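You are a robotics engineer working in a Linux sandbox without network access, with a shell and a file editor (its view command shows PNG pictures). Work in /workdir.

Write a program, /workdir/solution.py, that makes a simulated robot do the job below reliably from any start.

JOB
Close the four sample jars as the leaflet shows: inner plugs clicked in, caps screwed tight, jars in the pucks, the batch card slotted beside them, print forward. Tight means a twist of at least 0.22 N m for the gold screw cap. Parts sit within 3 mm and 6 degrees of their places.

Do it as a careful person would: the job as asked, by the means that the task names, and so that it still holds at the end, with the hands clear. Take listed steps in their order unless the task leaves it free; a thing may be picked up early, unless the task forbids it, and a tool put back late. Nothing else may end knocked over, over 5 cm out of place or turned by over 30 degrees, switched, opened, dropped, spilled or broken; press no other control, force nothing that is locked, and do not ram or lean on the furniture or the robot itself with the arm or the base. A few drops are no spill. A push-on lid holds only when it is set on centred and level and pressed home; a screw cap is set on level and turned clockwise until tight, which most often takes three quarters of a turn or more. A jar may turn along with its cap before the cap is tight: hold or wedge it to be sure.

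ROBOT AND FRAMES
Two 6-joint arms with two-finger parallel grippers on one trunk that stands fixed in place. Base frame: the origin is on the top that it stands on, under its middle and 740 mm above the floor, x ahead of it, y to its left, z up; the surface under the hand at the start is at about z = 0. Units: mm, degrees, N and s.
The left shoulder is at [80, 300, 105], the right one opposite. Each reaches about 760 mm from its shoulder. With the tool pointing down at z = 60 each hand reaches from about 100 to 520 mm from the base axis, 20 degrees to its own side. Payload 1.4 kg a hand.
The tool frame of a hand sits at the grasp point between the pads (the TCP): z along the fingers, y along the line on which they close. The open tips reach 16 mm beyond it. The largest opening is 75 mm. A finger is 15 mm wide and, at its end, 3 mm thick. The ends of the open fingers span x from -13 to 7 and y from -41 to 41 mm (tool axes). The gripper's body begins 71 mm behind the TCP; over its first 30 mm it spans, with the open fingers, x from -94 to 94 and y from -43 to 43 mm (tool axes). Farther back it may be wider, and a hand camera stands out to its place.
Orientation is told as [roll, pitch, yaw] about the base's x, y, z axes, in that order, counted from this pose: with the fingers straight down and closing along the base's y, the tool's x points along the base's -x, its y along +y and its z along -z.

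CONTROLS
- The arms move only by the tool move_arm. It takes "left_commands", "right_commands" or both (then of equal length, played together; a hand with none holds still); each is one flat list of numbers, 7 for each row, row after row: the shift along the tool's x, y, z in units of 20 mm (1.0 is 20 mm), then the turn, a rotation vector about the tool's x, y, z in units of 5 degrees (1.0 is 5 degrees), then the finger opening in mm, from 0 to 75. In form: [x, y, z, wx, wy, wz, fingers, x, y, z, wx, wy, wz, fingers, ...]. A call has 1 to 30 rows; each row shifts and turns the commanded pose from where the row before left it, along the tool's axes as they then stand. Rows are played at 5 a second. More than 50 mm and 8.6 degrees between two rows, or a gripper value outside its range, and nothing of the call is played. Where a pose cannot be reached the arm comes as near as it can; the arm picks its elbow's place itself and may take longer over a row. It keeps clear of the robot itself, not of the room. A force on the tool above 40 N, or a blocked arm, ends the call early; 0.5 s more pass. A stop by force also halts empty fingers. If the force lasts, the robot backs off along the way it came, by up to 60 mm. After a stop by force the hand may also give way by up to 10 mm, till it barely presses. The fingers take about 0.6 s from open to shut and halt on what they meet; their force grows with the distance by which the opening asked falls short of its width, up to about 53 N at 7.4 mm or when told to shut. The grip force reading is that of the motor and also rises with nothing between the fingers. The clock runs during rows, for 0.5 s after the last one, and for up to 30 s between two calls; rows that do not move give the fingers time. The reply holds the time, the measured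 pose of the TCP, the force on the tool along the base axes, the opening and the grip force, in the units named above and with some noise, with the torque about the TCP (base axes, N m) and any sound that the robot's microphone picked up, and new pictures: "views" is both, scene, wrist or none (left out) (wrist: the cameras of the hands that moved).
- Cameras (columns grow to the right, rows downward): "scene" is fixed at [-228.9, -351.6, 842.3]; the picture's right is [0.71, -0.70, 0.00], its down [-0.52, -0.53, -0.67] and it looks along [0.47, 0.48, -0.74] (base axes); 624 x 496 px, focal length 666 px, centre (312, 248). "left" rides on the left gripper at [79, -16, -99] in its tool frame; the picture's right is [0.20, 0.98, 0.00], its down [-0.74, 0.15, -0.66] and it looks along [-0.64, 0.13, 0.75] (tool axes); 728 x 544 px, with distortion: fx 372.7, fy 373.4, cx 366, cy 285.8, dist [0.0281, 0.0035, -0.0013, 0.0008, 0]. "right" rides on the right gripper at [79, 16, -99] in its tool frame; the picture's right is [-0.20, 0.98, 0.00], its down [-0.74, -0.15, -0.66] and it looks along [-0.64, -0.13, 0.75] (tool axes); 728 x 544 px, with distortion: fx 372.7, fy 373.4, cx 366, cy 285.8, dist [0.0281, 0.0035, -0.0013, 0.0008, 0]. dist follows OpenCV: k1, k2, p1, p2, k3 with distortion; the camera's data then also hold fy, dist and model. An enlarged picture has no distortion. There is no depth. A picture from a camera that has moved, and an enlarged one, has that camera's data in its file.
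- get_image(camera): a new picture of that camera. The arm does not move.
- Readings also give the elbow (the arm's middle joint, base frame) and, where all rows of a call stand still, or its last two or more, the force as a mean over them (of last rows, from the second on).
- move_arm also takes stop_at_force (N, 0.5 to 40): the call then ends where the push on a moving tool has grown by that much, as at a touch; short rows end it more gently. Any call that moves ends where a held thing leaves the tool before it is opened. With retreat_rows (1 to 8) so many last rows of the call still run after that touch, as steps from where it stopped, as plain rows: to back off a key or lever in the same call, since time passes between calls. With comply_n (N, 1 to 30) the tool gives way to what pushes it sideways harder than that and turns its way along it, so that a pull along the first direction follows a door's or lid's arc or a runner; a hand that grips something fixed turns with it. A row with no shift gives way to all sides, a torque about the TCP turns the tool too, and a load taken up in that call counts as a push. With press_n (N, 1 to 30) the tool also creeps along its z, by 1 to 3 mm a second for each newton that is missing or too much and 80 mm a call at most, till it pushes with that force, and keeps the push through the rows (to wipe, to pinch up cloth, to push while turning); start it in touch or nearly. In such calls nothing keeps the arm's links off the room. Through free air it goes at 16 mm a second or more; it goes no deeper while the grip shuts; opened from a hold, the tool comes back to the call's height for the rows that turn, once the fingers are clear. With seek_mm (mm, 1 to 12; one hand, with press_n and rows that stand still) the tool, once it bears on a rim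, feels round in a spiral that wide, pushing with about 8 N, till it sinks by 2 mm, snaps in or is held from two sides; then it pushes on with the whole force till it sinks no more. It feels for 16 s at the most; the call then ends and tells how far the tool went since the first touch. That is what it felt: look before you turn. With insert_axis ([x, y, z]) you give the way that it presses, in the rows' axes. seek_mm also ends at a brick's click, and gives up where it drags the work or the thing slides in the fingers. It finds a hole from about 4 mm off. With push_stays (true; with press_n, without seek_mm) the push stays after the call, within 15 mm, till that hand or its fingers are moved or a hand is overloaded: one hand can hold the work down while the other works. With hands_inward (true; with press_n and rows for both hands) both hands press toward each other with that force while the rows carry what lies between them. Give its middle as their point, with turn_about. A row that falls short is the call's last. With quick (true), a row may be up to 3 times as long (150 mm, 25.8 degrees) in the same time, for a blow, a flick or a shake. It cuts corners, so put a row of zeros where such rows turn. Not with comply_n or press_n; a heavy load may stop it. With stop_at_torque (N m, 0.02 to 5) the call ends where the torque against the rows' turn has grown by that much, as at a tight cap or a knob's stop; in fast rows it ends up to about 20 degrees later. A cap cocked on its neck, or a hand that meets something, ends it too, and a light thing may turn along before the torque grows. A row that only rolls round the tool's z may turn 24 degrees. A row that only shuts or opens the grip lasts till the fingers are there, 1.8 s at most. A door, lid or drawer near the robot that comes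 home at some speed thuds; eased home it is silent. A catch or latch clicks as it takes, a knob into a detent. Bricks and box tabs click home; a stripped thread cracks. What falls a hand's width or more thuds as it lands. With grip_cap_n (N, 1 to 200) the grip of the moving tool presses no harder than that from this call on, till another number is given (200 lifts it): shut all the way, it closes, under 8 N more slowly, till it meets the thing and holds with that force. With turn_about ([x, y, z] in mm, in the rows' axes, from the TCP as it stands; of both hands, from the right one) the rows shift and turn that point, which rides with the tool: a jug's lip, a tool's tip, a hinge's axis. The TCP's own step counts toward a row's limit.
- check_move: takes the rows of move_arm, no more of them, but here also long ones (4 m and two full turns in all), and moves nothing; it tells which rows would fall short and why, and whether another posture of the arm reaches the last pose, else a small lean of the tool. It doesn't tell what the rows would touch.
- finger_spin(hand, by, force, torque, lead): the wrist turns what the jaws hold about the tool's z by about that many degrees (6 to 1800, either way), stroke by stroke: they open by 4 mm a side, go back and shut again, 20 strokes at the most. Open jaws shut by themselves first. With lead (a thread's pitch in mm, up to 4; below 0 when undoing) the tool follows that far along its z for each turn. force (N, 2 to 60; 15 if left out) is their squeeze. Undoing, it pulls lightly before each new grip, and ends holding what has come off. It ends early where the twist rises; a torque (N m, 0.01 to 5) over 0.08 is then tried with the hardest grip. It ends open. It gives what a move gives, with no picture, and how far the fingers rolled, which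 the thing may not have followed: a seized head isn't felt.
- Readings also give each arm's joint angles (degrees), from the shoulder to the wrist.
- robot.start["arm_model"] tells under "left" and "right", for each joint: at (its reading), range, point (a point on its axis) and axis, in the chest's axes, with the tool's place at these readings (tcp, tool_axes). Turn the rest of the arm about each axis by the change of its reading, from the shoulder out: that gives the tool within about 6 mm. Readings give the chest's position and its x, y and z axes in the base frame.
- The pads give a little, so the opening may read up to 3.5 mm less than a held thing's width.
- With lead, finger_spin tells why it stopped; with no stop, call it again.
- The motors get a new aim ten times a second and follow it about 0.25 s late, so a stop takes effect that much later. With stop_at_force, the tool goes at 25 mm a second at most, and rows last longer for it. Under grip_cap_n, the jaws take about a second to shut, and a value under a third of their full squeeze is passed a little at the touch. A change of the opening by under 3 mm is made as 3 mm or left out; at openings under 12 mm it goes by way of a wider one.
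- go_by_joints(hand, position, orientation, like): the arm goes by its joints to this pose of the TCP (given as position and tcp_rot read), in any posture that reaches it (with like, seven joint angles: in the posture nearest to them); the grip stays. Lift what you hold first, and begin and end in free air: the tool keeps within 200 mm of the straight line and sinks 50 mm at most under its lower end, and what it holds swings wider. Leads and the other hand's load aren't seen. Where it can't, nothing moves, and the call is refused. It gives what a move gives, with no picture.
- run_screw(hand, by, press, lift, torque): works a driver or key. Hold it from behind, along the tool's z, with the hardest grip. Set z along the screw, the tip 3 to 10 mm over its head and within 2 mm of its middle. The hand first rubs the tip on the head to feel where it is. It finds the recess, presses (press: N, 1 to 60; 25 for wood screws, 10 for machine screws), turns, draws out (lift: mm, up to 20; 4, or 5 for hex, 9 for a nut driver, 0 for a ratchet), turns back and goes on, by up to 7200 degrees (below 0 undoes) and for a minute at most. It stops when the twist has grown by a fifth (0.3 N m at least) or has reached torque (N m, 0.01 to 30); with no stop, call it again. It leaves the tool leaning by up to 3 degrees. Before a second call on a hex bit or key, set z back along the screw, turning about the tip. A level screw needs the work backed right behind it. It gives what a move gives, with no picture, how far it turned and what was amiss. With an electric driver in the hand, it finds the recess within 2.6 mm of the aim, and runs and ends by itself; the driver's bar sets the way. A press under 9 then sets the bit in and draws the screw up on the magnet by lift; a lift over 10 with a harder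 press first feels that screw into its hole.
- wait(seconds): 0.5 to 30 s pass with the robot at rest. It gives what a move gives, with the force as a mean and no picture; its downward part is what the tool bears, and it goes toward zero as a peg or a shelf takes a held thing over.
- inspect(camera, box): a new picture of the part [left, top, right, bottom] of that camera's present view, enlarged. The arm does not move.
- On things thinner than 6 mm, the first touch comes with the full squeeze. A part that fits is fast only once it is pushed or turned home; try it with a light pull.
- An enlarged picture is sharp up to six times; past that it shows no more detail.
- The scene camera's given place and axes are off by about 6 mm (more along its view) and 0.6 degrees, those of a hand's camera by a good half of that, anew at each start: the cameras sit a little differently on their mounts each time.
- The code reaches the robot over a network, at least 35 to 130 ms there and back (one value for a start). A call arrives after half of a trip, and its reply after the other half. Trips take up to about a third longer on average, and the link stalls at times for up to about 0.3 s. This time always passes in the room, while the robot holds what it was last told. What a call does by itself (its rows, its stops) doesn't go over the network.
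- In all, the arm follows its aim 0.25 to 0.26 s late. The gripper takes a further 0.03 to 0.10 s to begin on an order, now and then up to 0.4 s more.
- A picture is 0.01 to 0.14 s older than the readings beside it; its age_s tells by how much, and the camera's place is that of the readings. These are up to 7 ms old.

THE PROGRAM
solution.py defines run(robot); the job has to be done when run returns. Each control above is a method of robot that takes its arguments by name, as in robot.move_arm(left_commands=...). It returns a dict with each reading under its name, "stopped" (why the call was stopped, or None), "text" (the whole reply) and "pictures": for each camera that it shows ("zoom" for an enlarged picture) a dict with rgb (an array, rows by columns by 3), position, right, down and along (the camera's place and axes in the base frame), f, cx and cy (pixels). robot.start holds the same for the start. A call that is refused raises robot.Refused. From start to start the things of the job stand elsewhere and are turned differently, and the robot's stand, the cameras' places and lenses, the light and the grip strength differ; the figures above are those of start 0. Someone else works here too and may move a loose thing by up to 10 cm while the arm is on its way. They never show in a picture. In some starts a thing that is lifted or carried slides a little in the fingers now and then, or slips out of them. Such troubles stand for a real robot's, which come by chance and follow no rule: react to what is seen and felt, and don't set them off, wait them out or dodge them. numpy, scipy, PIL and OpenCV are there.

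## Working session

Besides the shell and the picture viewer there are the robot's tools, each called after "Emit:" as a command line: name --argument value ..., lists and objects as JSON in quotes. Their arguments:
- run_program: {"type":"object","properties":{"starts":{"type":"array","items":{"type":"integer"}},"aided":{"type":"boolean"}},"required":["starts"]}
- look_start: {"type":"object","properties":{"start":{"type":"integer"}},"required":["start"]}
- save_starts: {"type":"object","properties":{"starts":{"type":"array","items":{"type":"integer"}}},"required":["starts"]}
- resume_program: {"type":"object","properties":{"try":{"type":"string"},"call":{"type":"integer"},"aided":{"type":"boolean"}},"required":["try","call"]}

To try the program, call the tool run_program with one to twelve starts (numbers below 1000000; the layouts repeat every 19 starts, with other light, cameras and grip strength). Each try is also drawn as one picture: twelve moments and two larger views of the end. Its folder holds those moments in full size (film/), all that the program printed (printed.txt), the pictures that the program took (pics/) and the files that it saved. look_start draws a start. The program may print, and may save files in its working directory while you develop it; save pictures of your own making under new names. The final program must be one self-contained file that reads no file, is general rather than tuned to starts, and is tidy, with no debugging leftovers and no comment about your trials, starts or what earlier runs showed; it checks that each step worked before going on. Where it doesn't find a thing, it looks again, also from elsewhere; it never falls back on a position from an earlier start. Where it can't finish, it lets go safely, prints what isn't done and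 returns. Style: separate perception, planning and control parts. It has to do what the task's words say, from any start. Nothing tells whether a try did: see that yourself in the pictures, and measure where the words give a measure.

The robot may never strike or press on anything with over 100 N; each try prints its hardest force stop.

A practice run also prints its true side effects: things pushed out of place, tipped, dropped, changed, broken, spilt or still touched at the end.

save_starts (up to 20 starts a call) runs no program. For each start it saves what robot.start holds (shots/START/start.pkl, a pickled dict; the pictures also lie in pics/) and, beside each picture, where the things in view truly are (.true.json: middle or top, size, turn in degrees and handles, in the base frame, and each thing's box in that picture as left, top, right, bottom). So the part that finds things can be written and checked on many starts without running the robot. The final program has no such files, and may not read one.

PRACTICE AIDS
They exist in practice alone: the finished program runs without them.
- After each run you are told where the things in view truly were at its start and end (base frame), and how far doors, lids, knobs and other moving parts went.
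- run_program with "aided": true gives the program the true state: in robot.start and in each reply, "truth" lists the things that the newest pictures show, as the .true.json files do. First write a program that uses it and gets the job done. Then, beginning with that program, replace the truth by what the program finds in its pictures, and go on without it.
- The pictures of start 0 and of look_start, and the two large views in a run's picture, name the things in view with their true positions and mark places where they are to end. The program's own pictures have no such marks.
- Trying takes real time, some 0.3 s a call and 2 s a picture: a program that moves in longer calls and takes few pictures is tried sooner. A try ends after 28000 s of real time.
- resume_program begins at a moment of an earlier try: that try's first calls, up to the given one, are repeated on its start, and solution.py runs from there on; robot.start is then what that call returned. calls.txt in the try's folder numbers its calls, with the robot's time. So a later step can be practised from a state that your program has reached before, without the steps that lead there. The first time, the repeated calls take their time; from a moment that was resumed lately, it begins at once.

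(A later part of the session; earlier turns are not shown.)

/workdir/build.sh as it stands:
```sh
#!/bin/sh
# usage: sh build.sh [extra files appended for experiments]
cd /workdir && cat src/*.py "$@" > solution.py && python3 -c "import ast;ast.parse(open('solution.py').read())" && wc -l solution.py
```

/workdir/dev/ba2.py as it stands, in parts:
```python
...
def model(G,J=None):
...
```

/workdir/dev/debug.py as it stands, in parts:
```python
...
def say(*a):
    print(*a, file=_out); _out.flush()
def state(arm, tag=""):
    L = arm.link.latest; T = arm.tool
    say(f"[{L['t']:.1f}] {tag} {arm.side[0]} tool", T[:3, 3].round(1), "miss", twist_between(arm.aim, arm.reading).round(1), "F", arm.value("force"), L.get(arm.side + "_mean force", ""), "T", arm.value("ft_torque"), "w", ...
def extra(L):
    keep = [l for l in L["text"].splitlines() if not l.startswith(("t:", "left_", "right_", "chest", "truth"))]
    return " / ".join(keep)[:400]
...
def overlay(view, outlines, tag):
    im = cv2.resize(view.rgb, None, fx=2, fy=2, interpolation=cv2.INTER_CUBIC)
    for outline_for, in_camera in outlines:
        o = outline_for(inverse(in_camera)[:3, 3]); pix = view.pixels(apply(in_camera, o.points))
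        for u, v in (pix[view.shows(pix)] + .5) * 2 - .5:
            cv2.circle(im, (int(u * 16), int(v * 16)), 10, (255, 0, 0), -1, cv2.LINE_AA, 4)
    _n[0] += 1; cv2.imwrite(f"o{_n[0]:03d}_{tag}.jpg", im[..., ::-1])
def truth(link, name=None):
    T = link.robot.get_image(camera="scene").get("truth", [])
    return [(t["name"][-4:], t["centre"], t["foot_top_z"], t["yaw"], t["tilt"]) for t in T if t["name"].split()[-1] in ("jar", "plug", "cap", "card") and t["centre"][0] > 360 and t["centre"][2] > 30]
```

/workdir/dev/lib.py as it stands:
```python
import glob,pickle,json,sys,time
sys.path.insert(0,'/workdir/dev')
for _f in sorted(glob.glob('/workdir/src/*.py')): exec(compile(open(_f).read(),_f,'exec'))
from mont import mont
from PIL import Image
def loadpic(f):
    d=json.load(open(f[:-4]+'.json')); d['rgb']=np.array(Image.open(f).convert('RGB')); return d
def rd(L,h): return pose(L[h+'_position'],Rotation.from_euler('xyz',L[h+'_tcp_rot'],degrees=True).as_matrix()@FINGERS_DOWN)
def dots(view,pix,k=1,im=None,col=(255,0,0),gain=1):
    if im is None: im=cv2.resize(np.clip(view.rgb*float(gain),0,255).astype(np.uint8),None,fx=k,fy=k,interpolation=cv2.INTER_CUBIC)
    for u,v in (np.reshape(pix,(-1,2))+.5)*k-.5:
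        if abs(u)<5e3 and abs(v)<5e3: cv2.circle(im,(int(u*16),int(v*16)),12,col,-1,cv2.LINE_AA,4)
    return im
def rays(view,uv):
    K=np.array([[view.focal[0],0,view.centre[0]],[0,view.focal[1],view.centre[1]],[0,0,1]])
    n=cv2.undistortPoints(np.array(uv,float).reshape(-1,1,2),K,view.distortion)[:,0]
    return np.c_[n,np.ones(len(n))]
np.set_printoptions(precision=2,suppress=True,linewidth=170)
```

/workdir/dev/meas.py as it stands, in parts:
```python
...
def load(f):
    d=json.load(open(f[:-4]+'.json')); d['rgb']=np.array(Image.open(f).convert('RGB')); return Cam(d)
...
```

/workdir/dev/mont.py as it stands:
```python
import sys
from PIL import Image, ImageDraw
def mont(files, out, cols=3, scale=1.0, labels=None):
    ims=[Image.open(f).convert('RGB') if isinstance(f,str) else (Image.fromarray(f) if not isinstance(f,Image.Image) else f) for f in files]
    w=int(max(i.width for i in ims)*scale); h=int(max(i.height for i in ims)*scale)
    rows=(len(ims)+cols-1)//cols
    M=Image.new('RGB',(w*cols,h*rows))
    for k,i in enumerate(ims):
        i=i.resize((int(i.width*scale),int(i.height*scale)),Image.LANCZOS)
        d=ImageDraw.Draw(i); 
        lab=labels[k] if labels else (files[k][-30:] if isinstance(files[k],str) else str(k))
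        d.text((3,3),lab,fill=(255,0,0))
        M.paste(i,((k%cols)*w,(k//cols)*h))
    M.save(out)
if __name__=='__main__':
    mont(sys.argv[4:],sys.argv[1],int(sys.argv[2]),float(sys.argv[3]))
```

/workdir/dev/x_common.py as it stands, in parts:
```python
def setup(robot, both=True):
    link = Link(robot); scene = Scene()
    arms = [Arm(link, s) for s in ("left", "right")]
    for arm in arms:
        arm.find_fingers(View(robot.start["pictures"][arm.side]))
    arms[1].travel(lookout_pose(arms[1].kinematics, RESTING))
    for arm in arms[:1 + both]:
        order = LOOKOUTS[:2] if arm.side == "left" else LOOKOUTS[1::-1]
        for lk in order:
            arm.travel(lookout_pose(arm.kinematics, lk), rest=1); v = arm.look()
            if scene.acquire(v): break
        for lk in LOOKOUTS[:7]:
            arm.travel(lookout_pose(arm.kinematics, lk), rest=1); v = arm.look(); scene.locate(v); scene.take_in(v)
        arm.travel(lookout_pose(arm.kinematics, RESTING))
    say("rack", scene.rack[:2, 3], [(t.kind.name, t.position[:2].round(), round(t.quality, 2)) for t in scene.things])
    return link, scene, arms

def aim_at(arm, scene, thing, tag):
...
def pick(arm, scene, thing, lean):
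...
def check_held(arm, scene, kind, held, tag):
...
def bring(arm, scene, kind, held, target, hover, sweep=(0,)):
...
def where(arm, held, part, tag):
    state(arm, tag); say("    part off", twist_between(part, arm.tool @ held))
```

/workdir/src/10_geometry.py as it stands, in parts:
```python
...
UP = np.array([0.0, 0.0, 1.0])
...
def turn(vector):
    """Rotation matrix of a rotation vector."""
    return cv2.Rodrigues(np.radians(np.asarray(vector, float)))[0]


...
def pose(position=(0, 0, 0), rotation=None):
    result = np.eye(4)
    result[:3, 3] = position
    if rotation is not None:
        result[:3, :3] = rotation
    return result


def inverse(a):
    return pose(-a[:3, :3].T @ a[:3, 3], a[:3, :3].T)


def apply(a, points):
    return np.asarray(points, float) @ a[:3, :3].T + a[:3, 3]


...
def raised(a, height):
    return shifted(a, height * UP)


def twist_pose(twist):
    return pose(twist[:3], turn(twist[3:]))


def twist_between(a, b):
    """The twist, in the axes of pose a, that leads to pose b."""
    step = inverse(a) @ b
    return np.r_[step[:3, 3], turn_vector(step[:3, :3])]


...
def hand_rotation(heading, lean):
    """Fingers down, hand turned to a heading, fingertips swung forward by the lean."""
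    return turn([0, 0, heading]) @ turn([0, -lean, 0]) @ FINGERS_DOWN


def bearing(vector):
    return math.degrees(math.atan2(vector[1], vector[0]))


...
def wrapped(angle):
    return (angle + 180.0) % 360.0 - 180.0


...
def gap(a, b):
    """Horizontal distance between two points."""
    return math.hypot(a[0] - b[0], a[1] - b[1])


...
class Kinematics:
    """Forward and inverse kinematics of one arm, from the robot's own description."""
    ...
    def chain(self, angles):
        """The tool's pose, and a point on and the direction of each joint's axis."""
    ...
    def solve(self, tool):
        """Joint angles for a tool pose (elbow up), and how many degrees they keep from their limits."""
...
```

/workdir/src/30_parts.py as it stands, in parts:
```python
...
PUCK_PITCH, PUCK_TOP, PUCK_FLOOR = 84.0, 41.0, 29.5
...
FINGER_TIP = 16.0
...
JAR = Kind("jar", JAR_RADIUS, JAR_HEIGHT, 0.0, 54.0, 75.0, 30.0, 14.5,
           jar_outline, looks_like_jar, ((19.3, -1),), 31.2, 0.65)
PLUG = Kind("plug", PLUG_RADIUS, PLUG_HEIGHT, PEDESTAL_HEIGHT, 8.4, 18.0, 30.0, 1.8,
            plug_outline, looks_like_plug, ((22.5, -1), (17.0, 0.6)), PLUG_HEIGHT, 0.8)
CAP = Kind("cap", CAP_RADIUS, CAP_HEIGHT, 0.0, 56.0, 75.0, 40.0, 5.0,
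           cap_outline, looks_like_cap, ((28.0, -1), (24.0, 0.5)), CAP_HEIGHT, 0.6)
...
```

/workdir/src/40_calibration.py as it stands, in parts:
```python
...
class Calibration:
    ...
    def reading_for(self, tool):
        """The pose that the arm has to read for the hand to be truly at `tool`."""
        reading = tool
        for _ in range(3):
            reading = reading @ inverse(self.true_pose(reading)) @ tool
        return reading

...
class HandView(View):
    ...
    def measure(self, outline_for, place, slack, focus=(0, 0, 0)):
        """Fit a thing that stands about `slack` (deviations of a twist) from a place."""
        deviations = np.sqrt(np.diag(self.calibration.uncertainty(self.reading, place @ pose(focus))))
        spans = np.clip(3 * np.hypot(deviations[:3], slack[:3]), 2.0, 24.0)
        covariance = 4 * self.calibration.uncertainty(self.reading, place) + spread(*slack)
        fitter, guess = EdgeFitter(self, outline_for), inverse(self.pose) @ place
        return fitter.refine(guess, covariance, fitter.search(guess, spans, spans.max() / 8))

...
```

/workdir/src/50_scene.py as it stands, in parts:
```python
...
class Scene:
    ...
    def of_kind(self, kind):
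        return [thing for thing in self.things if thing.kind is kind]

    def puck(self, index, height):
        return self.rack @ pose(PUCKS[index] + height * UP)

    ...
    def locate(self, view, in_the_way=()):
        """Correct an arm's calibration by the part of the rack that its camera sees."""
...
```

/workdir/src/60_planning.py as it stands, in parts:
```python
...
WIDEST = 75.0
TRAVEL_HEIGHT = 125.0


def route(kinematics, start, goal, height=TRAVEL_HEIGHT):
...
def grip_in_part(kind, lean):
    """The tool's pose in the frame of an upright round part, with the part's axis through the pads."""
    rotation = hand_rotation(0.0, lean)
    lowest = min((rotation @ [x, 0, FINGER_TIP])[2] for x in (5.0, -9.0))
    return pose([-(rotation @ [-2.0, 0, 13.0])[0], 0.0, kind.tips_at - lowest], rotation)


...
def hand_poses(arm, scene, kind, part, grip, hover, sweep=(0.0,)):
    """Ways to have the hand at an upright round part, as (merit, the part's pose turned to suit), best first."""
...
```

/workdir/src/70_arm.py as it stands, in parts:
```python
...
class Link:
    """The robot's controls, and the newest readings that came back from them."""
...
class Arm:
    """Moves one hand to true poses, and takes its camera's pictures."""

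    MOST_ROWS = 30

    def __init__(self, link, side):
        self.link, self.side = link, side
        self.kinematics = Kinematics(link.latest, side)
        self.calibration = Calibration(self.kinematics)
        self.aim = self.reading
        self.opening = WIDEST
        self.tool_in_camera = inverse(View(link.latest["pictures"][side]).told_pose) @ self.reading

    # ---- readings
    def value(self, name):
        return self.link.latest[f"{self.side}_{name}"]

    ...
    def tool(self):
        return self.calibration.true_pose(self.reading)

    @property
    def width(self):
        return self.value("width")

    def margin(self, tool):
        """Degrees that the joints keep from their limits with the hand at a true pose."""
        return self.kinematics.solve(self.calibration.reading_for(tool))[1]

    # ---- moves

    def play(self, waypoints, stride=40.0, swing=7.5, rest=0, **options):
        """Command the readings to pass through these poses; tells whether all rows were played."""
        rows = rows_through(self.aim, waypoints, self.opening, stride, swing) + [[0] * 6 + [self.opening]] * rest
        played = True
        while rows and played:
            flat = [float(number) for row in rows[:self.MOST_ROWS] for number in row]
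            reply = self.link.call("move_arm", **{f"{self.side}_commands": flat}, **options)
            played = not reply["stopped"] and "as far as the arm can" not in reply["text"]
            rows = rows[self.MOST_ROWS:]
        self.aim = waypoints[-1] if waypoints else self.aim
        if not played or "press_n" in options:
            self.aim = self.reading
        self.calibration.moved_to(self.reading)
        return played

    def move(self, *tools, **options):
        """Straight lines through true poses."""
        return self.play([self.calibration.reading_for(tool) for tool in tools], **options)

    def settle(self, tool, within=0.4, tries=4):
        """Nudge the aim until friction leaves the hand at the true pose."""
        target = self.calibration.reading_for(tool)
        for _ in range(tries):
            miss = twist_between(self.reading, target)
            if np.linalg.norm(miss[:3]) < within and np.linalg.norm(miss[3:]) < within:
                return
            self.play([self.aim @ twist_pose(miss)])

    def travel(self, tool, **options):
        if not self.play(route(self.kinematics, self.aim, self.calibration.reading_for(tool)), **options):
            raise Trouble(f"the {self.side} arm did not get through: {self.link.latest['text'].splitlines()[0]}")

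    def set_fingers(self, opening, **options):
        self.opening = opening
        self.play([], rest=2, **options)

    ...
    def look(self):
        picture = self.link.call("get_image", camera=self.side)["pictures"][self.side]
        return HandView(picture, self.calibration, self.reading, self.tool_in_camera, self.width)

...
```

View /workdir/v/a.png

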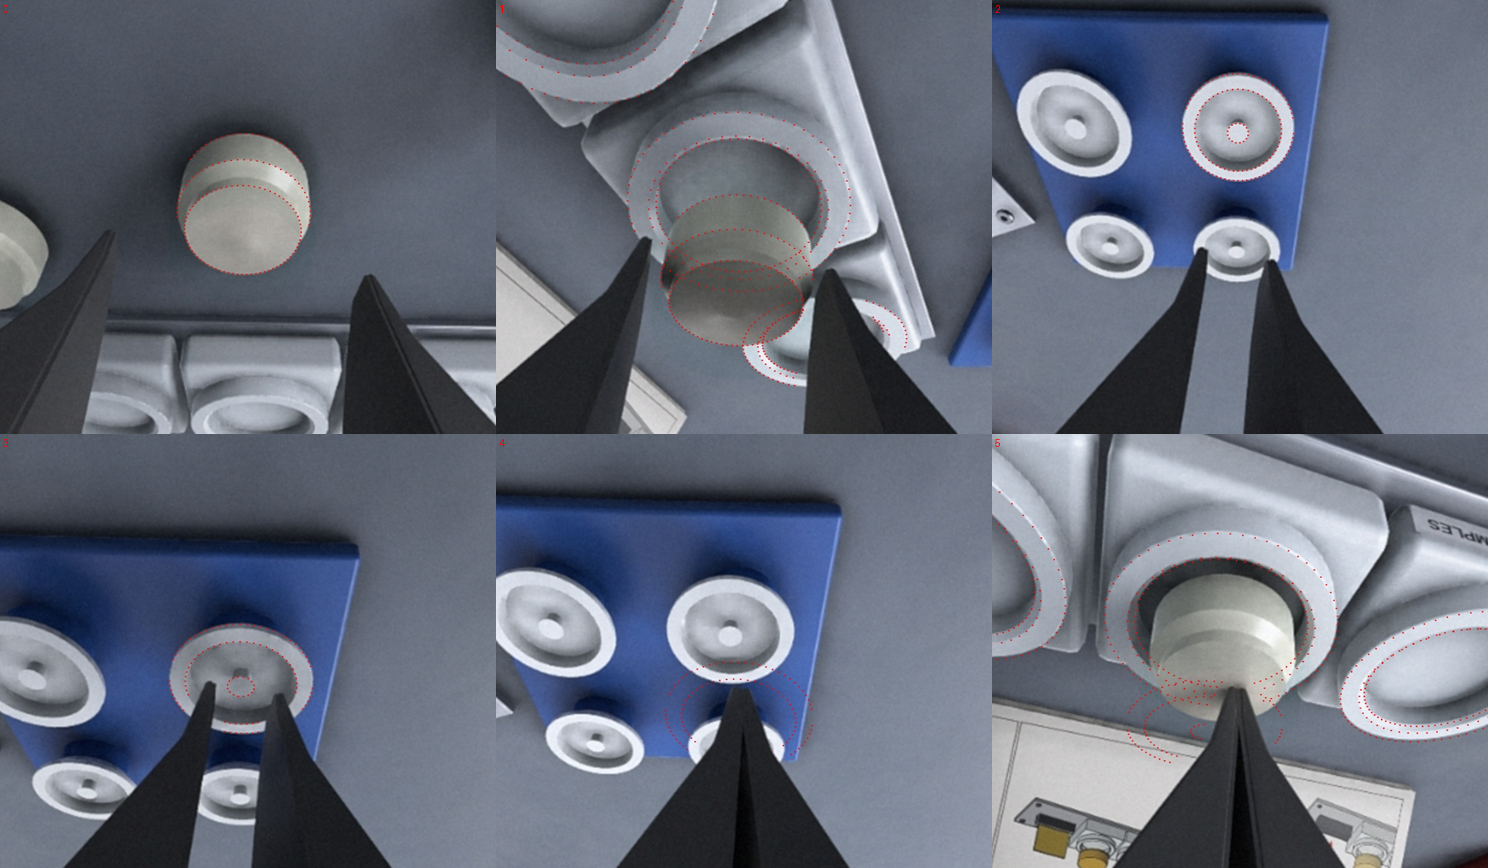

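```bash
cd /workdir && cat >> dev/debug.py <<'E'
LOG = []
_call = Link.call
def _logged(self, control, **a):
    r = _call(self, control, **a)
    LOG.append((control, a, {k: v for k, v in r.items() if k not in ("pictures", "truth")})); return r
Link.call = _logged
def dump(robot): pickle.dump((dict(robot.start, pictures=None), LOG), open("log.pkl", "wb"))
E
sed -i 's/("t:", "left_", "right_", "chest", "truth")/("t:", "left_", "right_", "chest", "truth", "left joints allow", "right joints allow")/' dev/debug.py
sed -i 's/\[(t.kind.name, t.position\[:2\].round(), round(t.quality, 2)) for t in scene.things\]/" ".join(f"{t.kind.name}({t.position[0]:.0f},{t.position[1]:.0f})" for t in scene.things)/' dev/x_common.py
cat > dev/x2.py <<'E'


def run(robot):
    link, scene, (L, R) = setup(robot, False)
    near = lambda kind: min(scene.of_kind(kind), key=lambda t: abs(gap(t.position, L.kinematics.base) - 260))
    plug = near(PLUG); grip = grip_in_part(PLUG, 12)
    part = hand_poses(L, scene, PLUG, plug.pose, grip, 60)[0][1]
    L.opening = 0
    L.travel(raised(part, 70) @ grip, rest=1); aim_at(L, scene, plug, "plug")
    part = pose(plug.position, part[:3, :3])
    for x, y in ((7, 0), (0, 0), (2, 10), (2, 19)):
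        P = part @ pose([x, y, 0])
        L.move(raised(P, 10) @ grip, stride=15); L.settle(raised(P, 10) @ grip)
        L.move(raised(P, -6) @ grip, stride=4, rest=2); state(L, f"probe {x} {y}")
        say("   tip", apply(inverse(part) @ L.tool, [5, 0, 16]))
        L.move(raised(P, 10) @ grip, stride=15)
    jar = near(JAR); grip = grip_in_part(JAR, 12)
    part = hand_poses(L, scene, JAR, jar.pose, grip, 60)[0][1]
    L.opening = 75
    L.travel(raised(part, 70) @ grip, rest=1); aim_at(L, scene, jar, "jar")
    part = pose(jar.position, part[:3, :3])
    for h in (23, 19, 15, 11, 7):
        L.move(raised(part, h) @ grip, stride=15); L.settle(raised(part, h) @ grip)
        L.set_fingers(0, grip_cap_n=8); say("jar width at", apply(inverse(part) @ L.tool, [5, 0, 16])[2], L.width, L.value("finger_force")); L.set_fingers(75)
    # stiffness: closed fingers on the table
    L.move(raised(part, 90) @ grip); L.opening = 0
    for spot, lean in (((330, 380), 12), ((230, 0), 15)):
        P = pose([*spot, 17], hand_rotation(bearing(np.array([*spot, 0]) - L.kinematics.base), lean))
        if spot[1] > 300: P = pose([150, 500, 17], hand_rotation(60, lean))
        L.travel(raised(P, 6)); L.settle(raised(P, 6))
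        for d in (0, -2, -5, -10, -20, -30):
            L.move(raised(P, d), stride=5, rest=3); state(L, f"table {d}"); say("   tip z", apply(L.tool, [5, 0, 16]), "aim", L.aim[:3, 3])
            LOG[-1][2]["aim"] = L.aim
        for tw in ([3, 0, 0, 0, 0, 0], [0, 3, 0, 0, 0, 0], [0, 0, 0, 2, 0, 0], [0, 0, 0, 0, 2, 0], [0, 0, 0, 0, 0, 2]):
            L.play([L.aim @ twist_pose(np.array(tw))], rest=3); LOG[-1][2]["aim"] = L.aim
        L.move(raised(P, 5), rest=2); state(L, "off")
    down = L.tool[:3, :3].T @ -UP
    L.play([], rest=15, press_n=20, insert_axis=[float(x) for x in down]); state(L, "press")
    L.play([], rest=5); state(L, "after")
    L.play([raised(L.aim, 60)], rest=2); state(L, "up")
    dump(robot)
E
sh build.sh dev/debug.py dev/x_common.py dev/x2.py
```

```text
1250 solution.py
```

Emit:
run_program --starts '[14]' --aided true

```text
start 14: the program ran to its end; ended at 157 s after 111 calls; force stops 0; side effects: none; picture: runs/009_start14/film.png
truly, at the start (base frame, mm): sample jar middle [234.0, 332.0, 21.0], turned 86.0 degrees; sample jar middle [292.0, 241.0, 21.0], turned 4.0 degrees; sample jar middle [178.0, 173.0, 21.0], turned -93.0 degrees; sample jar middle [316.0, 138.0, 21.0], turned -163.0 degrees; batch card middle [514.0, -51.0, 47.0], turned -92.0 degrees; white inner plug middle [268.0, 521.0, 24.0], turned -112.0 degrees; gold screw cap middle [222.0, 88.0, 11.0], turned -110.0 degrees; white inner plug middle [244.0, 460.0, 24.0], turned -112.0 degrees; gold screw cap middle [116.0, 77.0, 11.0], turned -99.0 degrees; white inner plug middle [329.0, 496.0, 24.0], turned -112.0 degrees; gold screw cap middle [352.0, -3.0, 11.0], turned 85.0 degrees; white inner plug middle [305.0, 435.0, 24.0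], turned -112.0 degrees; gold screw cap middle [216.0, -100.0, 11.0], turned 150.0 degrees; plug board middle [286.0, 478.0, 10.0], turned -112.0 degrees; card stand middle [514.0, -51.0, 14.0], turned -92.0 degrees
truly, at the end (base frame, mm): sample jar middle [234.0, 332.0, 21.0], turned 86.0 degrees; sample jar middle [293.0, 240.0, 21.0], turned 2.0 degrees; sample jar middle [178.0, 173.0, 21.0], turned -93.0 degrees; sample jar middle [316.0, 138.0, 21.0], turned -163.0 degrees; batch card middle [514.0, -51.0, 47.0], turned -92.0 degrees; gold screw cap middle [222.0, 88.0, 11.0], turned -110.0 degrees; gold screw cap middle [116.0, 77.0, 11.0], turned -99.0 degrees; gold screw cap middle [352.0, -3.0, 11.0], turned 85.0 degrees; white inner plug middle [305.0, 435.0, 24.0], turned -112.0 degrees; gold screw cap middle [216.0, -100.0, 11.0], turned 150.0 degrees; card stand middle [514.0, -51.0, 14.0], turned -92.0 degrees
```

```bash
cd /workdir && d=$(ls -d runs/* | tail -1); echo $d; cat $d/dev.txt
```

```text
runs/009_start14
rack [423.88 289.42] plug(250,462) cap(116,81) plug(276,523) plug(337,497) plug(311,436) cap(222,91) jar(316,139) jar(295,243) jar(180,177) card(510,-51) cap(350,-1) cap(212,-97) jar(239,335)
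 aim plug 0.9 126 seen [250.71 462.67  20.95] tilt [ 0.04 -0.22] new [250.91 462.76] z after 20.63
[40.7] probe 7 0 l tool [251.5 465.   44.2] miss [ -2.5   1.  -11.5  -0.   -0.4   0.1] F [0.0, 0.0, 11.4] [0.26, -0.47, 11.82] T [-0.07, 0.08, 0.04] w 0.0 35.0 | 
   tip [0.77 0.8  7.48]
[47.3] probe 0 0 l tool [249.6 460.8  44.3] miss [ -4.9   0.2 -11.1   0.2  -0.8  -0.1] F [0.8, 0.3, 10.5] [0.6, 0.04, 10.19] T [-0.12, 0.05, -0.01] w 0.0 34.6 | 
   tip [-3.73 -0.08  7.56]
[54.0] probe 2 10 l tool [241.5 465.7  44. ] miss [ -2.3  -0.4 -11.4   0.   -0.8   0.2] F [-1.1, -0.3, 10.5] [-0.45, -0.37, 11.01] T [-0.12, 0.06, 0.02] w 0.0 34.4 | 
   tip [-4.3   9.44  7.26]
[57.7] probe 2 19 l tool [230.2 472.9  33.6] miss [ 0.5  3.8 -1.3 -1.  -0.2  0.3] F [0.1, 0.0, 1.2] [-0.22, 0.59, 1.82] T [0.01, 0.08, -0.03] w 0.0 34.9 | 
   tip [-4.83 23.13 -3.05]
 aim jar 0.89 119 seen [295.06 242.7    0.48] tilt [ 0.01 -0.08] new [295.1 242.7] z after 0.4
jar width at 37.88790486305746 43.9 10.4
jar width at 34.23659698186229 44.1 8.9
jar width at 30.341375408089995 44.6 11.1
jar width at 27.216387207162512 44.6 10.4
jar width at 20.074350803782597 53.0 9.8
[111.5] table 0 l tool [149.7 500.9  18.4] miss [-0.9  0.8 -1.3 -0.  -0.4 -0.2] F [0.4, 0.3, 1.8] [0.49, 0.26, 2.1] T [0.0, 0.06, 0.02] w 0.0 11.0 | 
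   tip z [148.96 499.61   1.73] aim [137.84 499.45  18.32]
[112.8] table -2 l tool [149.9 500.9  18.3] miss [-1.4  0.6 -3.2 -0.  -0.4 -0.2] F [0.1, 0.4, 4.1] [0.0, -0.18, 4.44] T [-0.02, 0.01, 0.01] w 0.0 10.6 | 
   tip z [149.15 499.61   1.64] aim [137.81 499.46  16.31]
[114.2] table -5 l tool [149.9 500.9  18.1] miss [-2.   0.7 -5.9 -0.  -0.4 -0.2] F [0.7, 0.1, 7.1] [-0.2, -0.8, 7.71] T [-0.06, 0.01, 0.01] w 0.0 11.0 | 
   tip z [149.16 499.61   1.44] aim [137.77 499.47  13.29]
[115.8] table -10 l tool [149.6 501.2  17.8] miss [ -3.1   1.2 -10.5  -0.   -0.5  -0.2] F [0.3, -1.1, 14.1] [-0.02, -0.71, 13.9] T [-0.12, 0.05, 0.02] w 0.0 10.4 | 
   tip z [148.88 499.91   1.13] aim [137.71 499.5    8.25]
[117.5] table -20 l tool [150.  500.6  17.1] miss [ -4.9   0.7 -19.7  -0.1  -0.5   0. ] F [-2.2, -3.1, 22.6] [-2.29, -3.54, 22.68] T [-0.22, -0.02, 0.01] w 0.0 10.4 | 
   tip z [149.23 499.41   0.44] aim [137.57 499.54  -1.83]
[119.3] table -30 l tool [149.2 499.3  14.2] miss [ -4.9   0.8 -27.   -0.3   0.2   0.1] F [-2.5, -4.2, 32.4] [-2.48, -4.19, 32.06] T [-0.24, -0.02, -0.04] w 0.0 10.4 | 
   tip z [148.29 497.88  -2.5 ] aim [137.43 499.57 -11.92]
[127.2] off l tool [150.  498.6  22.2] miss [ 1.2 -0.7 -0.4  0.3  0.2 -0. ] F [-0.1, 1.5, 1.6] [-0.11, 1.18, -0.5] T [-0.05, -0.05, -0.03] w 0.0 10.6 | 
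[134.9] table 0 l tool [229.9  -0.8  18.3] miss [-1.  -0.5 -1.1 -0.1 -0.1  0.1] F [-0.8, -1.0, 1.8] [0.01, 0.54, 3.22] T [0.01, 0.02, -0.01] w 0.0 10.6 | 
   tip z [229.58  -0.22   1.59] aim [232.41  -7.99  20.22]
[136.3] table -2 l tool [229.8  -0.8  18.2] miss [-1.5 -0.5 -3.  -0.1 -0.1  0.1] F [0.4, -0.3, 2.9] [0.01, -0.87, 3.8] T [0.1, 0.02, -0.02] w 0.0 10.5 | 
   tip z [229.48  -0.21   1.49] aim [232.39  -8.01  18.21]
[137.6] table -5 l tool [230.   -0.6  18.1] miss [-2.2 -0.2 -5.8 -0.1 -0.1  0. ] F [-1.0, 0.2, 4.9] [-0.45, 0.01, 4.78] T [0.11, 0.02, 0.0] w 0.0 10.7 | 
   tip z [229.68  -0.02   1.4 ] aim [232.35  -8.05  15.19]
[139.2] table -10 l tool [230.1  -0.6  18. ] miss [ -3.5  -0.  -10.5  -0.   -0.1   0. ] F [0.8, 0.1, 8.9] [-0.3, -0.36, 8.3] T [0.12, 0.06, 0.01] w 0.0 10.8 | 
   tip z [229.75  -0.04   1.21] aim [232.3   -8.12  10.17]
[141.0] table -20 l tool [229.8  -0.7  17.4] miss [ -6.   -0.2 -19.7  -0.   -0.5   0. ] F [-0.8, 1.1, 13.8] [-0.93, 0.66, 14.63] T [0.16, 0.06, 0.02] w 0.0 10.6 | 
   tip z [229.51  -0.21   0.68] aim [232.19  -8.25   0.11]
[142.7] table -30 l tool [229.5  -0.7  17. ] miss [ -8.5  -0.2 -29.   -0.   -1.1   0. ] F [-2.2, 3.3, 20.3] [-1.53, 2.41, 20.09] T [0.21, 0.09, 0.01] w 0.0 10.8 | 
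   tip z [229.29  -0.33   0.25] aim [232.07  -8.37  -9.95]
[150.6] off l tool [228.8  -0.   18.7] miss [ 1.4 -1.2  3.1  0.5  0.2 -0.2] F [0.2, -0.1, -0.5] [0.62, -0.78, -0.64] T [-0.06, 0.01, 0.0] w 0.0 10.8 | 
[154.2] press l tool [228.7  -0.5  17.2] miss [0. 0. 0. 0. 0. 0.] F [-1.4, 3.2, 18.8] [-1.17, 1.88, 16.05] T [0.16, 0.1, -0.04] w 0.0 10.8 | 
[155.8] after l tool [228.7  -0.5  17.2] miss [0. 0. 0. 0. 0. 0.] F [-2.4, 3.2, 19.1] [-1.8, 3.16, 19.05] T [0.21, 0.12, 0.01] w 0.0 10.7 | 
[157.1] up l tool [230.   -0.7  42. ] miss [ 9.5  1.7 33.8 -0.4  1.5  0.1] F [0.4, 0.2, -1.6] [0.39, 0.02, -1.42] T [-0.02, -0.02, 0.0] w 0.0 10.9 | 
```

```bash
cd /workdir
cat > dev/t_stiff.py <<'E'
exec(open('dev/lib.py').read())
st,LOG=pickle.load(open(sys.argv[1]+'/log.pkl','rb')); h='left'; K=Kinematics(st,h)
X=[];Y=[]
for c,a,L in LOG:
    if 'aim' in L:
        R=rd(L,h); q=K.solve(R)[0]; dq=K.solve(L['aim'])[0]-q
        tool,pts,ax=K.chain(q); F=np.array(L[h+'_mean force']); T=np.array(L[h+'_ft_torque'])
        tau=np.array([-(np.cross(tool[:3,3]-p,F)/1000+T)@x for p,x in zip(pts,ax)])
        X.append(dq);Y.append(tau); print(dq,tau)
X=np.array(X);Y=np.array(Y)
for j in range(6): 
    k=np.polyfit(X[:,j],Y[:,j],1); print(j,k*[57.3,1],np.std(Y[:,j]-np.polyval(k,X[:,j])).round(3))
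E
python3 dev/t_stiff.py runs/009_start14
```

```text
[ 0.22  0.44 -0.    0.01  0.07  0.06] [-0.06  0.42  0.63  0.1  -0.01 -0.02]
[ 0.16  0.63  0.32 -0.5   0.06  0.01] [-0.    0.83  0.99 -0.02 -0.02 -0.01]
[ 0.15  0.95  0.77 -1.27  0.06 -0.  ] [-0.01  1.37  1.52 -0.18 -0.02 -0.01]
[ 0.24  1.47  1.54 -2.56  0.08  0.08] [-0.03  2.52  3.   -0.14 -0.05 -0.01]
[-0.03  2.77  2.88 -5.17 -0.03  0.02] [ 0.19  3.86  3.84 -0.96 -0.17  0.01]
[-0.24  3.59  4.09 -7.86 -0.37 -0.17] [ 0.13  5.54  5.69 -1.14 -0.23  0.07]
[-0.27  3.66  4.19 -7.42 -0.39 -0.21] [ 0.03  5.46  5.62 -1.14 -0.17  0.02]
[-0.37  3.79  4.07 -7.5   0.02 -0.61] [-0.21  5.41  5.54 -1.21  0.1  -0.11]
[-0.1   3.98  3.93 -7.26  0.25 -0.74] [-0.01  5.44  5.29 -1.44  0.08 -0.09]
[ 0.19  4.28  3.61 -6.71  0.72 -0.48] [ 0.04  5.35  5.15 -1.39  0.06 -0.1 ]
[ 0.29  4.06  3.76 -6.87  0.83 -1.2 ] [ 0.24  5.34  5.36 -1.2  -0.04 -0.11]
[-0.14  0.04  0.28 -0.25 -0.14 -0.04] [ 0.09  1.02  0.66 -0.06 -0.03  0.02]
[-0.15  0.21  0.52 -0.66 -0.15 -0.05] [-0.17  1.23  1.14  0.18  0.04  0.01]
[-0.1   0.48  0.89 -1.29 -0.16 -0.09] [-0.14  1.47  1.05 -0.05  0.03 -0.01]
[-0.03  0.9   1.51 -2.34 -0.04 -0.02] [-0.14  2.65  2.06  0.1   0.06 -0.03]
[-0.05  2.16  2.18 -3.86 -0.05 -0.05] [-0.15  4.62  3.28 -0.05  0.04 -0.03]
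[-0.07  3.68  2.52 -5.11 -0.06 -0.06] [-0.05  6.23  4.06 -0.36 -0.01 -0.01]
[-0.06  3.83  2.46 -4.5  -0.06 -0.05] [-0.12  6.03  3.6  -0.58 -0.02 -0.04]
[-0.3   3.84  2.45 -4.5   0.25 -0.38] [-0.45  5.81  3.24 -0.73  0.2  -0.08]
[-0.12  3.82  2.43 -4.45  0.42 -0.6 ] [-0.14  5.49  3.09 -0.69  0.17 -0.1 ]
[-0.04  3.99  2.03 -3.83  0.72 -0.4 ] [-0.06  5.29  2.62 -0.99  0.13 -0.02]
[-0.01  3.85  2.23 -4.05  0.83 -0.93] [ 0.    5.47  2.87 -0.88  0.15 -0.08]
0 [21.05 -0.03] 0.129
1 [71.76  0.74] 0.527
2 [72.1   0.41] 0.276
3 [10.9   0.18] 0.234
4 [ 9.96 -0.01] 0.087
5 [ 6.11 -0.  ] 0.033
```

```bash
cd /workdir
python3 - <<'E'
p='src/70_arm.py'; s=open(p).read()
s=s.replace('''    MOST_ROWS = 30
''','''    MOST_ROWS = 30
    STIFFNESS = np.array([80.0, 80.0, 80.0, 10.0, 10.0, 10.0])      # N m per radian
''')
s=s.replace('''    # ---- moves
''','''    def loaded(self, reading, force, torque=(0, 0, 0)):
        """The command under which the soft joints, held at a reading, exert a force and torque."""
        angles = self.kinematics.solve(reading)[0]
        tool, points, axes = self.kinematics.chain(angles)
        moments = ((np.cross(tool[:3, 3] - points, force) / 1000.0 + torque) * axes).sum(1)
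        return self.kinematics.chain(angles + np.degrees(moments / self.STIFFNESS))[0]

    # ---- moves
''')
s=s.replace('''        if not played or "press_n" in options:
            self.aim = self.reading
''','''        if not played:
            self.aim = self.loaded(self.reading, -np.array(self.value("force")), -np.array(self.value("ft_torque")))
''')
s=s.replace('''    def settle(self''','''    def push(self, tools, force, **options):
        """Pass through true poses while pushing straight down."""
        return self.play([self.loaded(self.calibration.reading_for(tool), -force * UP) for tool in tools], **options)

    def settle(self''')
open(p,'w').write(s)
p='src/60_planning.py'; s=open(p).read()
s=s.replace("lowest = min((rotation @ [x, 0, FINGER_TIP])[2] for x in (5.0, -9.0))","lowest = min((rotation @ corner)[2] for corner in TIP_CORNERS)")
s=s.replace("TRAVEL_HEIGHT = 125.0\n","TRAVEL_HEIGHT = 125.0\nTIP_CORNERS = np.array([[6.0, 0.0, 17.0], [-10.0, 0.0, 17.0]])\n")
open(p,'w').write(s)
p='src/30_parts.py'; s=open(p).read()
s=s.replace("PEDESTAL_HEIGHT, 8.4, 18.0, 30.0, 1.8,","PEDESTAL_HEIGHT, 44.6, 60.0, 15.0, 1.5,")
open(p,'w').write(s)
E
cat > dev/x3.py <<'E'


def run(robot):
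    link, scene, (L, R) = setup(robot, False)
    near = lambda kind: min(scene.of_kind(kind), key=lambda t: abs(gap(t.position, L.kinematics.base) - 260))
    idx = 1
    held = pick(L, scene, near(JAR), 12)
    part, held = bring(L, scene, JAR, held, scene.puck(idx, PUCK_FLOOR), 17)
    L.move(raised(part, -3) @ inverse(held), stride=5); where(L, held, part, "jar down")
    L.set_fingers(75); L.move(raised(L.tool, 45), stride=15, rest=1); scene.stacks[idx].append(JAR)
    plug = near(PLUG); grip = grip_in_part(PLUG, 12)
    part = hand_poses(L, scene, PLUG, plug.pose, grip, 60)[0][1]
    L.opening = 60
    L.travel(raised(part, 70) @ grip, rest=1); aim_at(L, scene, plug, "plug")
    part = pose(plug.position, part[:3, :3])
    for h in (7, 5, 3, 1, -2):
        L.move(raised(part, h) @ grip, stride=15); L.settle(raised(part, h) @ grip)
        L.set_fingers(38, grip_cap_n=6); say("plug width at", apply(inverse(part) @ L.tool, TIP_CORNERS[0])[2].round(1), L.width, L.value("finger_force")); L.set_fingers(60)
    held = pick(L, scene, plug, 12)
    part, held = bring(L, scene, PLUG, held, scene.puck(idx, PUCK_FLOOR + 41 - 5.7), 12)
    L.move(raised(part, -1) @ inverse(held), stride=3, rest=1); where(L, held, part, "plug down")
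    check_held(L, scene, PLUG, held, "down")
    L.set_fingers(60); L.move(raised(L.tool, 35), stride=15, rest=1); state(L, "up")
    def see(tag):
        v = L.look(); scene.locate(v); fit = v.measure(plug_outline, raised(part, 2), (1, 1, 2, 3, 3, .01)); overlay(v, [(plug_outline, fit.in_camera)], "plug_in")
        say("plug in", tag, round(fit.support, 2), twist_between(part, v.pose @ fit.in_camera)); say(truth(link))
    see("set")
    L.set_fingers(0, grip_cap_n=10)
    top = raised(part, 7) @ pose(-hand_rotation(0, 12) @ TIP_CORNERS[0], hand_rotation(0, 12))
    L.move(raised(top, 10), stride=15); L.settle(raised(top, 10))
    for f in (0, 4, 8, 12, 16, 20, 25, 30):
        L.push([top], f, stride=4, rest=2); state(L, f"press {f}"); say("    off", twist_between(pose(top[:3, 3]), pose(L.tool[:3, 3], L.tool[:3, :3] @ top[:3, :3].T)))
    L.move(top, raised(top, 35), stride=15, rest=1); L.set_fingers(60); see("pressed")
    held = pick(L, scene, near(CAP), 12)
    part, held = bring(L, scene, CAP, held, scene.puck(idx, PUCK_FLOOR + 41 + 1.3 + 3 - 21), 24, (0, -60, -120))
    L.push([part @ inverse(held)], 4, stride=3, rest=1); where(L, held, part, "cap down"); say(truth(link))
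    check_held(L, scene, CAP, held, "down")
    z = (L.tool @ held)[2, 3] - part[2, 3]
    for stroke in range(5):
        for a in (-30, -60, -90, -120):
            P = lambda a: raised(part, z) @ pose(rotation=turn([0, 0, a]))
            ok = L.push([P(b) @ inverse(held) for b in np.arange(a + 25, a - 1, -5)], 10, rest=1, stop_at_torque=0.3); where(L, held, P(a), f"turn {stroke} {a} {ok}")
            z = (L.tool @ held)[2, 3] - part[2, 3]
            if not ok: break
        say(truth(link))
        now = L.tool @ held; a = wrapped(bearing(now[:3, 0]) - bearing(part[:3, 0]))
        L.move(P(a) @ inverse(held)); L.set_fingers(75)
        if not ok: break
        L.move(*[P(b) @ inverse(held) for b in np.linspace(a, 0, 17)]); L.set_fingers(0, grip_cap_n=40)
    L.move(raised(L.tool, 40), rest=1); L.look(); say(truth(link))
    dump(robot)
E
sh build.sh dev/debug.py dev/x_common.py dev/x3.py
```

```text
1273 solution.py
```

Emit:
run_program --starts '[14]' --aided true

```text
start 14: the program ran to its end; ended at 284 s after 226 calls; force stops 0; side effects: sj cap0 is still touched; picture: runs/010_start14/film.png
truly, at the start (base frame, mm): sample jar middle [234.0, 332.0, 21.0], turned 86.0 degrees; sample jar middle [292.0, 241.0, 21.0], turned 4.0 degrees; sample jar middle [178.0, 173.0, 21.0], turned -93.0 degrees; sample jar middle [316.0, 138.0, 21.0], turned -163.0 degrees; batch card middle [514.0, -51.0, 47.0], turned -92.0 degrees; white inner plug middle [268.0, 521.0, 24.0], turned -112.0 degrees; gold screw cap middle [222.0, 88.0, 11.0], turned -110.0 degrees; white inner plug middle [244.0, 460.0, 24.0], turned -112.0 degrees; gold screw cap middle [116.0, 77.0, 11.0], turned -99.0 degrees; white inner plug middle [329.0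, 496.0, 24.0], turned -112.0 degrees; gold screw cap middle [352.0, -3.0, 11.0], turned 85.0 degrees; white inner plug middle [305.0, 435.0, 24.0], turned -112.0 degrees; gold screw cap middle [216.0, -100.0, 11.0], turned 150.0 degrees; plug board middle [286.0, 478.0, 10.0], turned -112.0 degrees; card stand middle [514.0, -51.0, 14.0], turned -92.0 degrees
truly, at the end (base frame, mm): sample jar middle [234.0, 332.0, 21.0], turned 86.0 degrees; sample jar middle [416.0, 332.0, 85.0], turned 104.0 degrees; sample jar middle [178.0, 173.0, 21.0], turned -93.0 degrees; sample jar middle [316.0, 138.0, 21.0], turned -163.0 degrees; batch card middle [514.0, -51.0, 47.0], turned -92.0 degrees; gold screw cap middle [416.0, 332.0, 103.0], turned 108.0 degrees; gold screw cap middle [116.0, 77.0, 11.0], turned -99.0 degrees; white inner plug middle [329.0, 496.0, 24.0], turned -112.0 degrees; gold screw cap middle [352.0, -3.0, 11.0], turned 85.0 degrees; white inner plug middle [305.0, 435.0, 24.0], turned -112.0 degrees; gold screw cap middle [216.0, -100.0, 11.0], turned 150.0 degrees; plug board middle [286.0, 478.0, 10.0], turned -112.0 degrees; leaflet middle [642.0, 298.0, 133.0], turned -94.0 degrees; card stand middle [514.0, -51.0, 14.0], turned -92.0 degrees
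```

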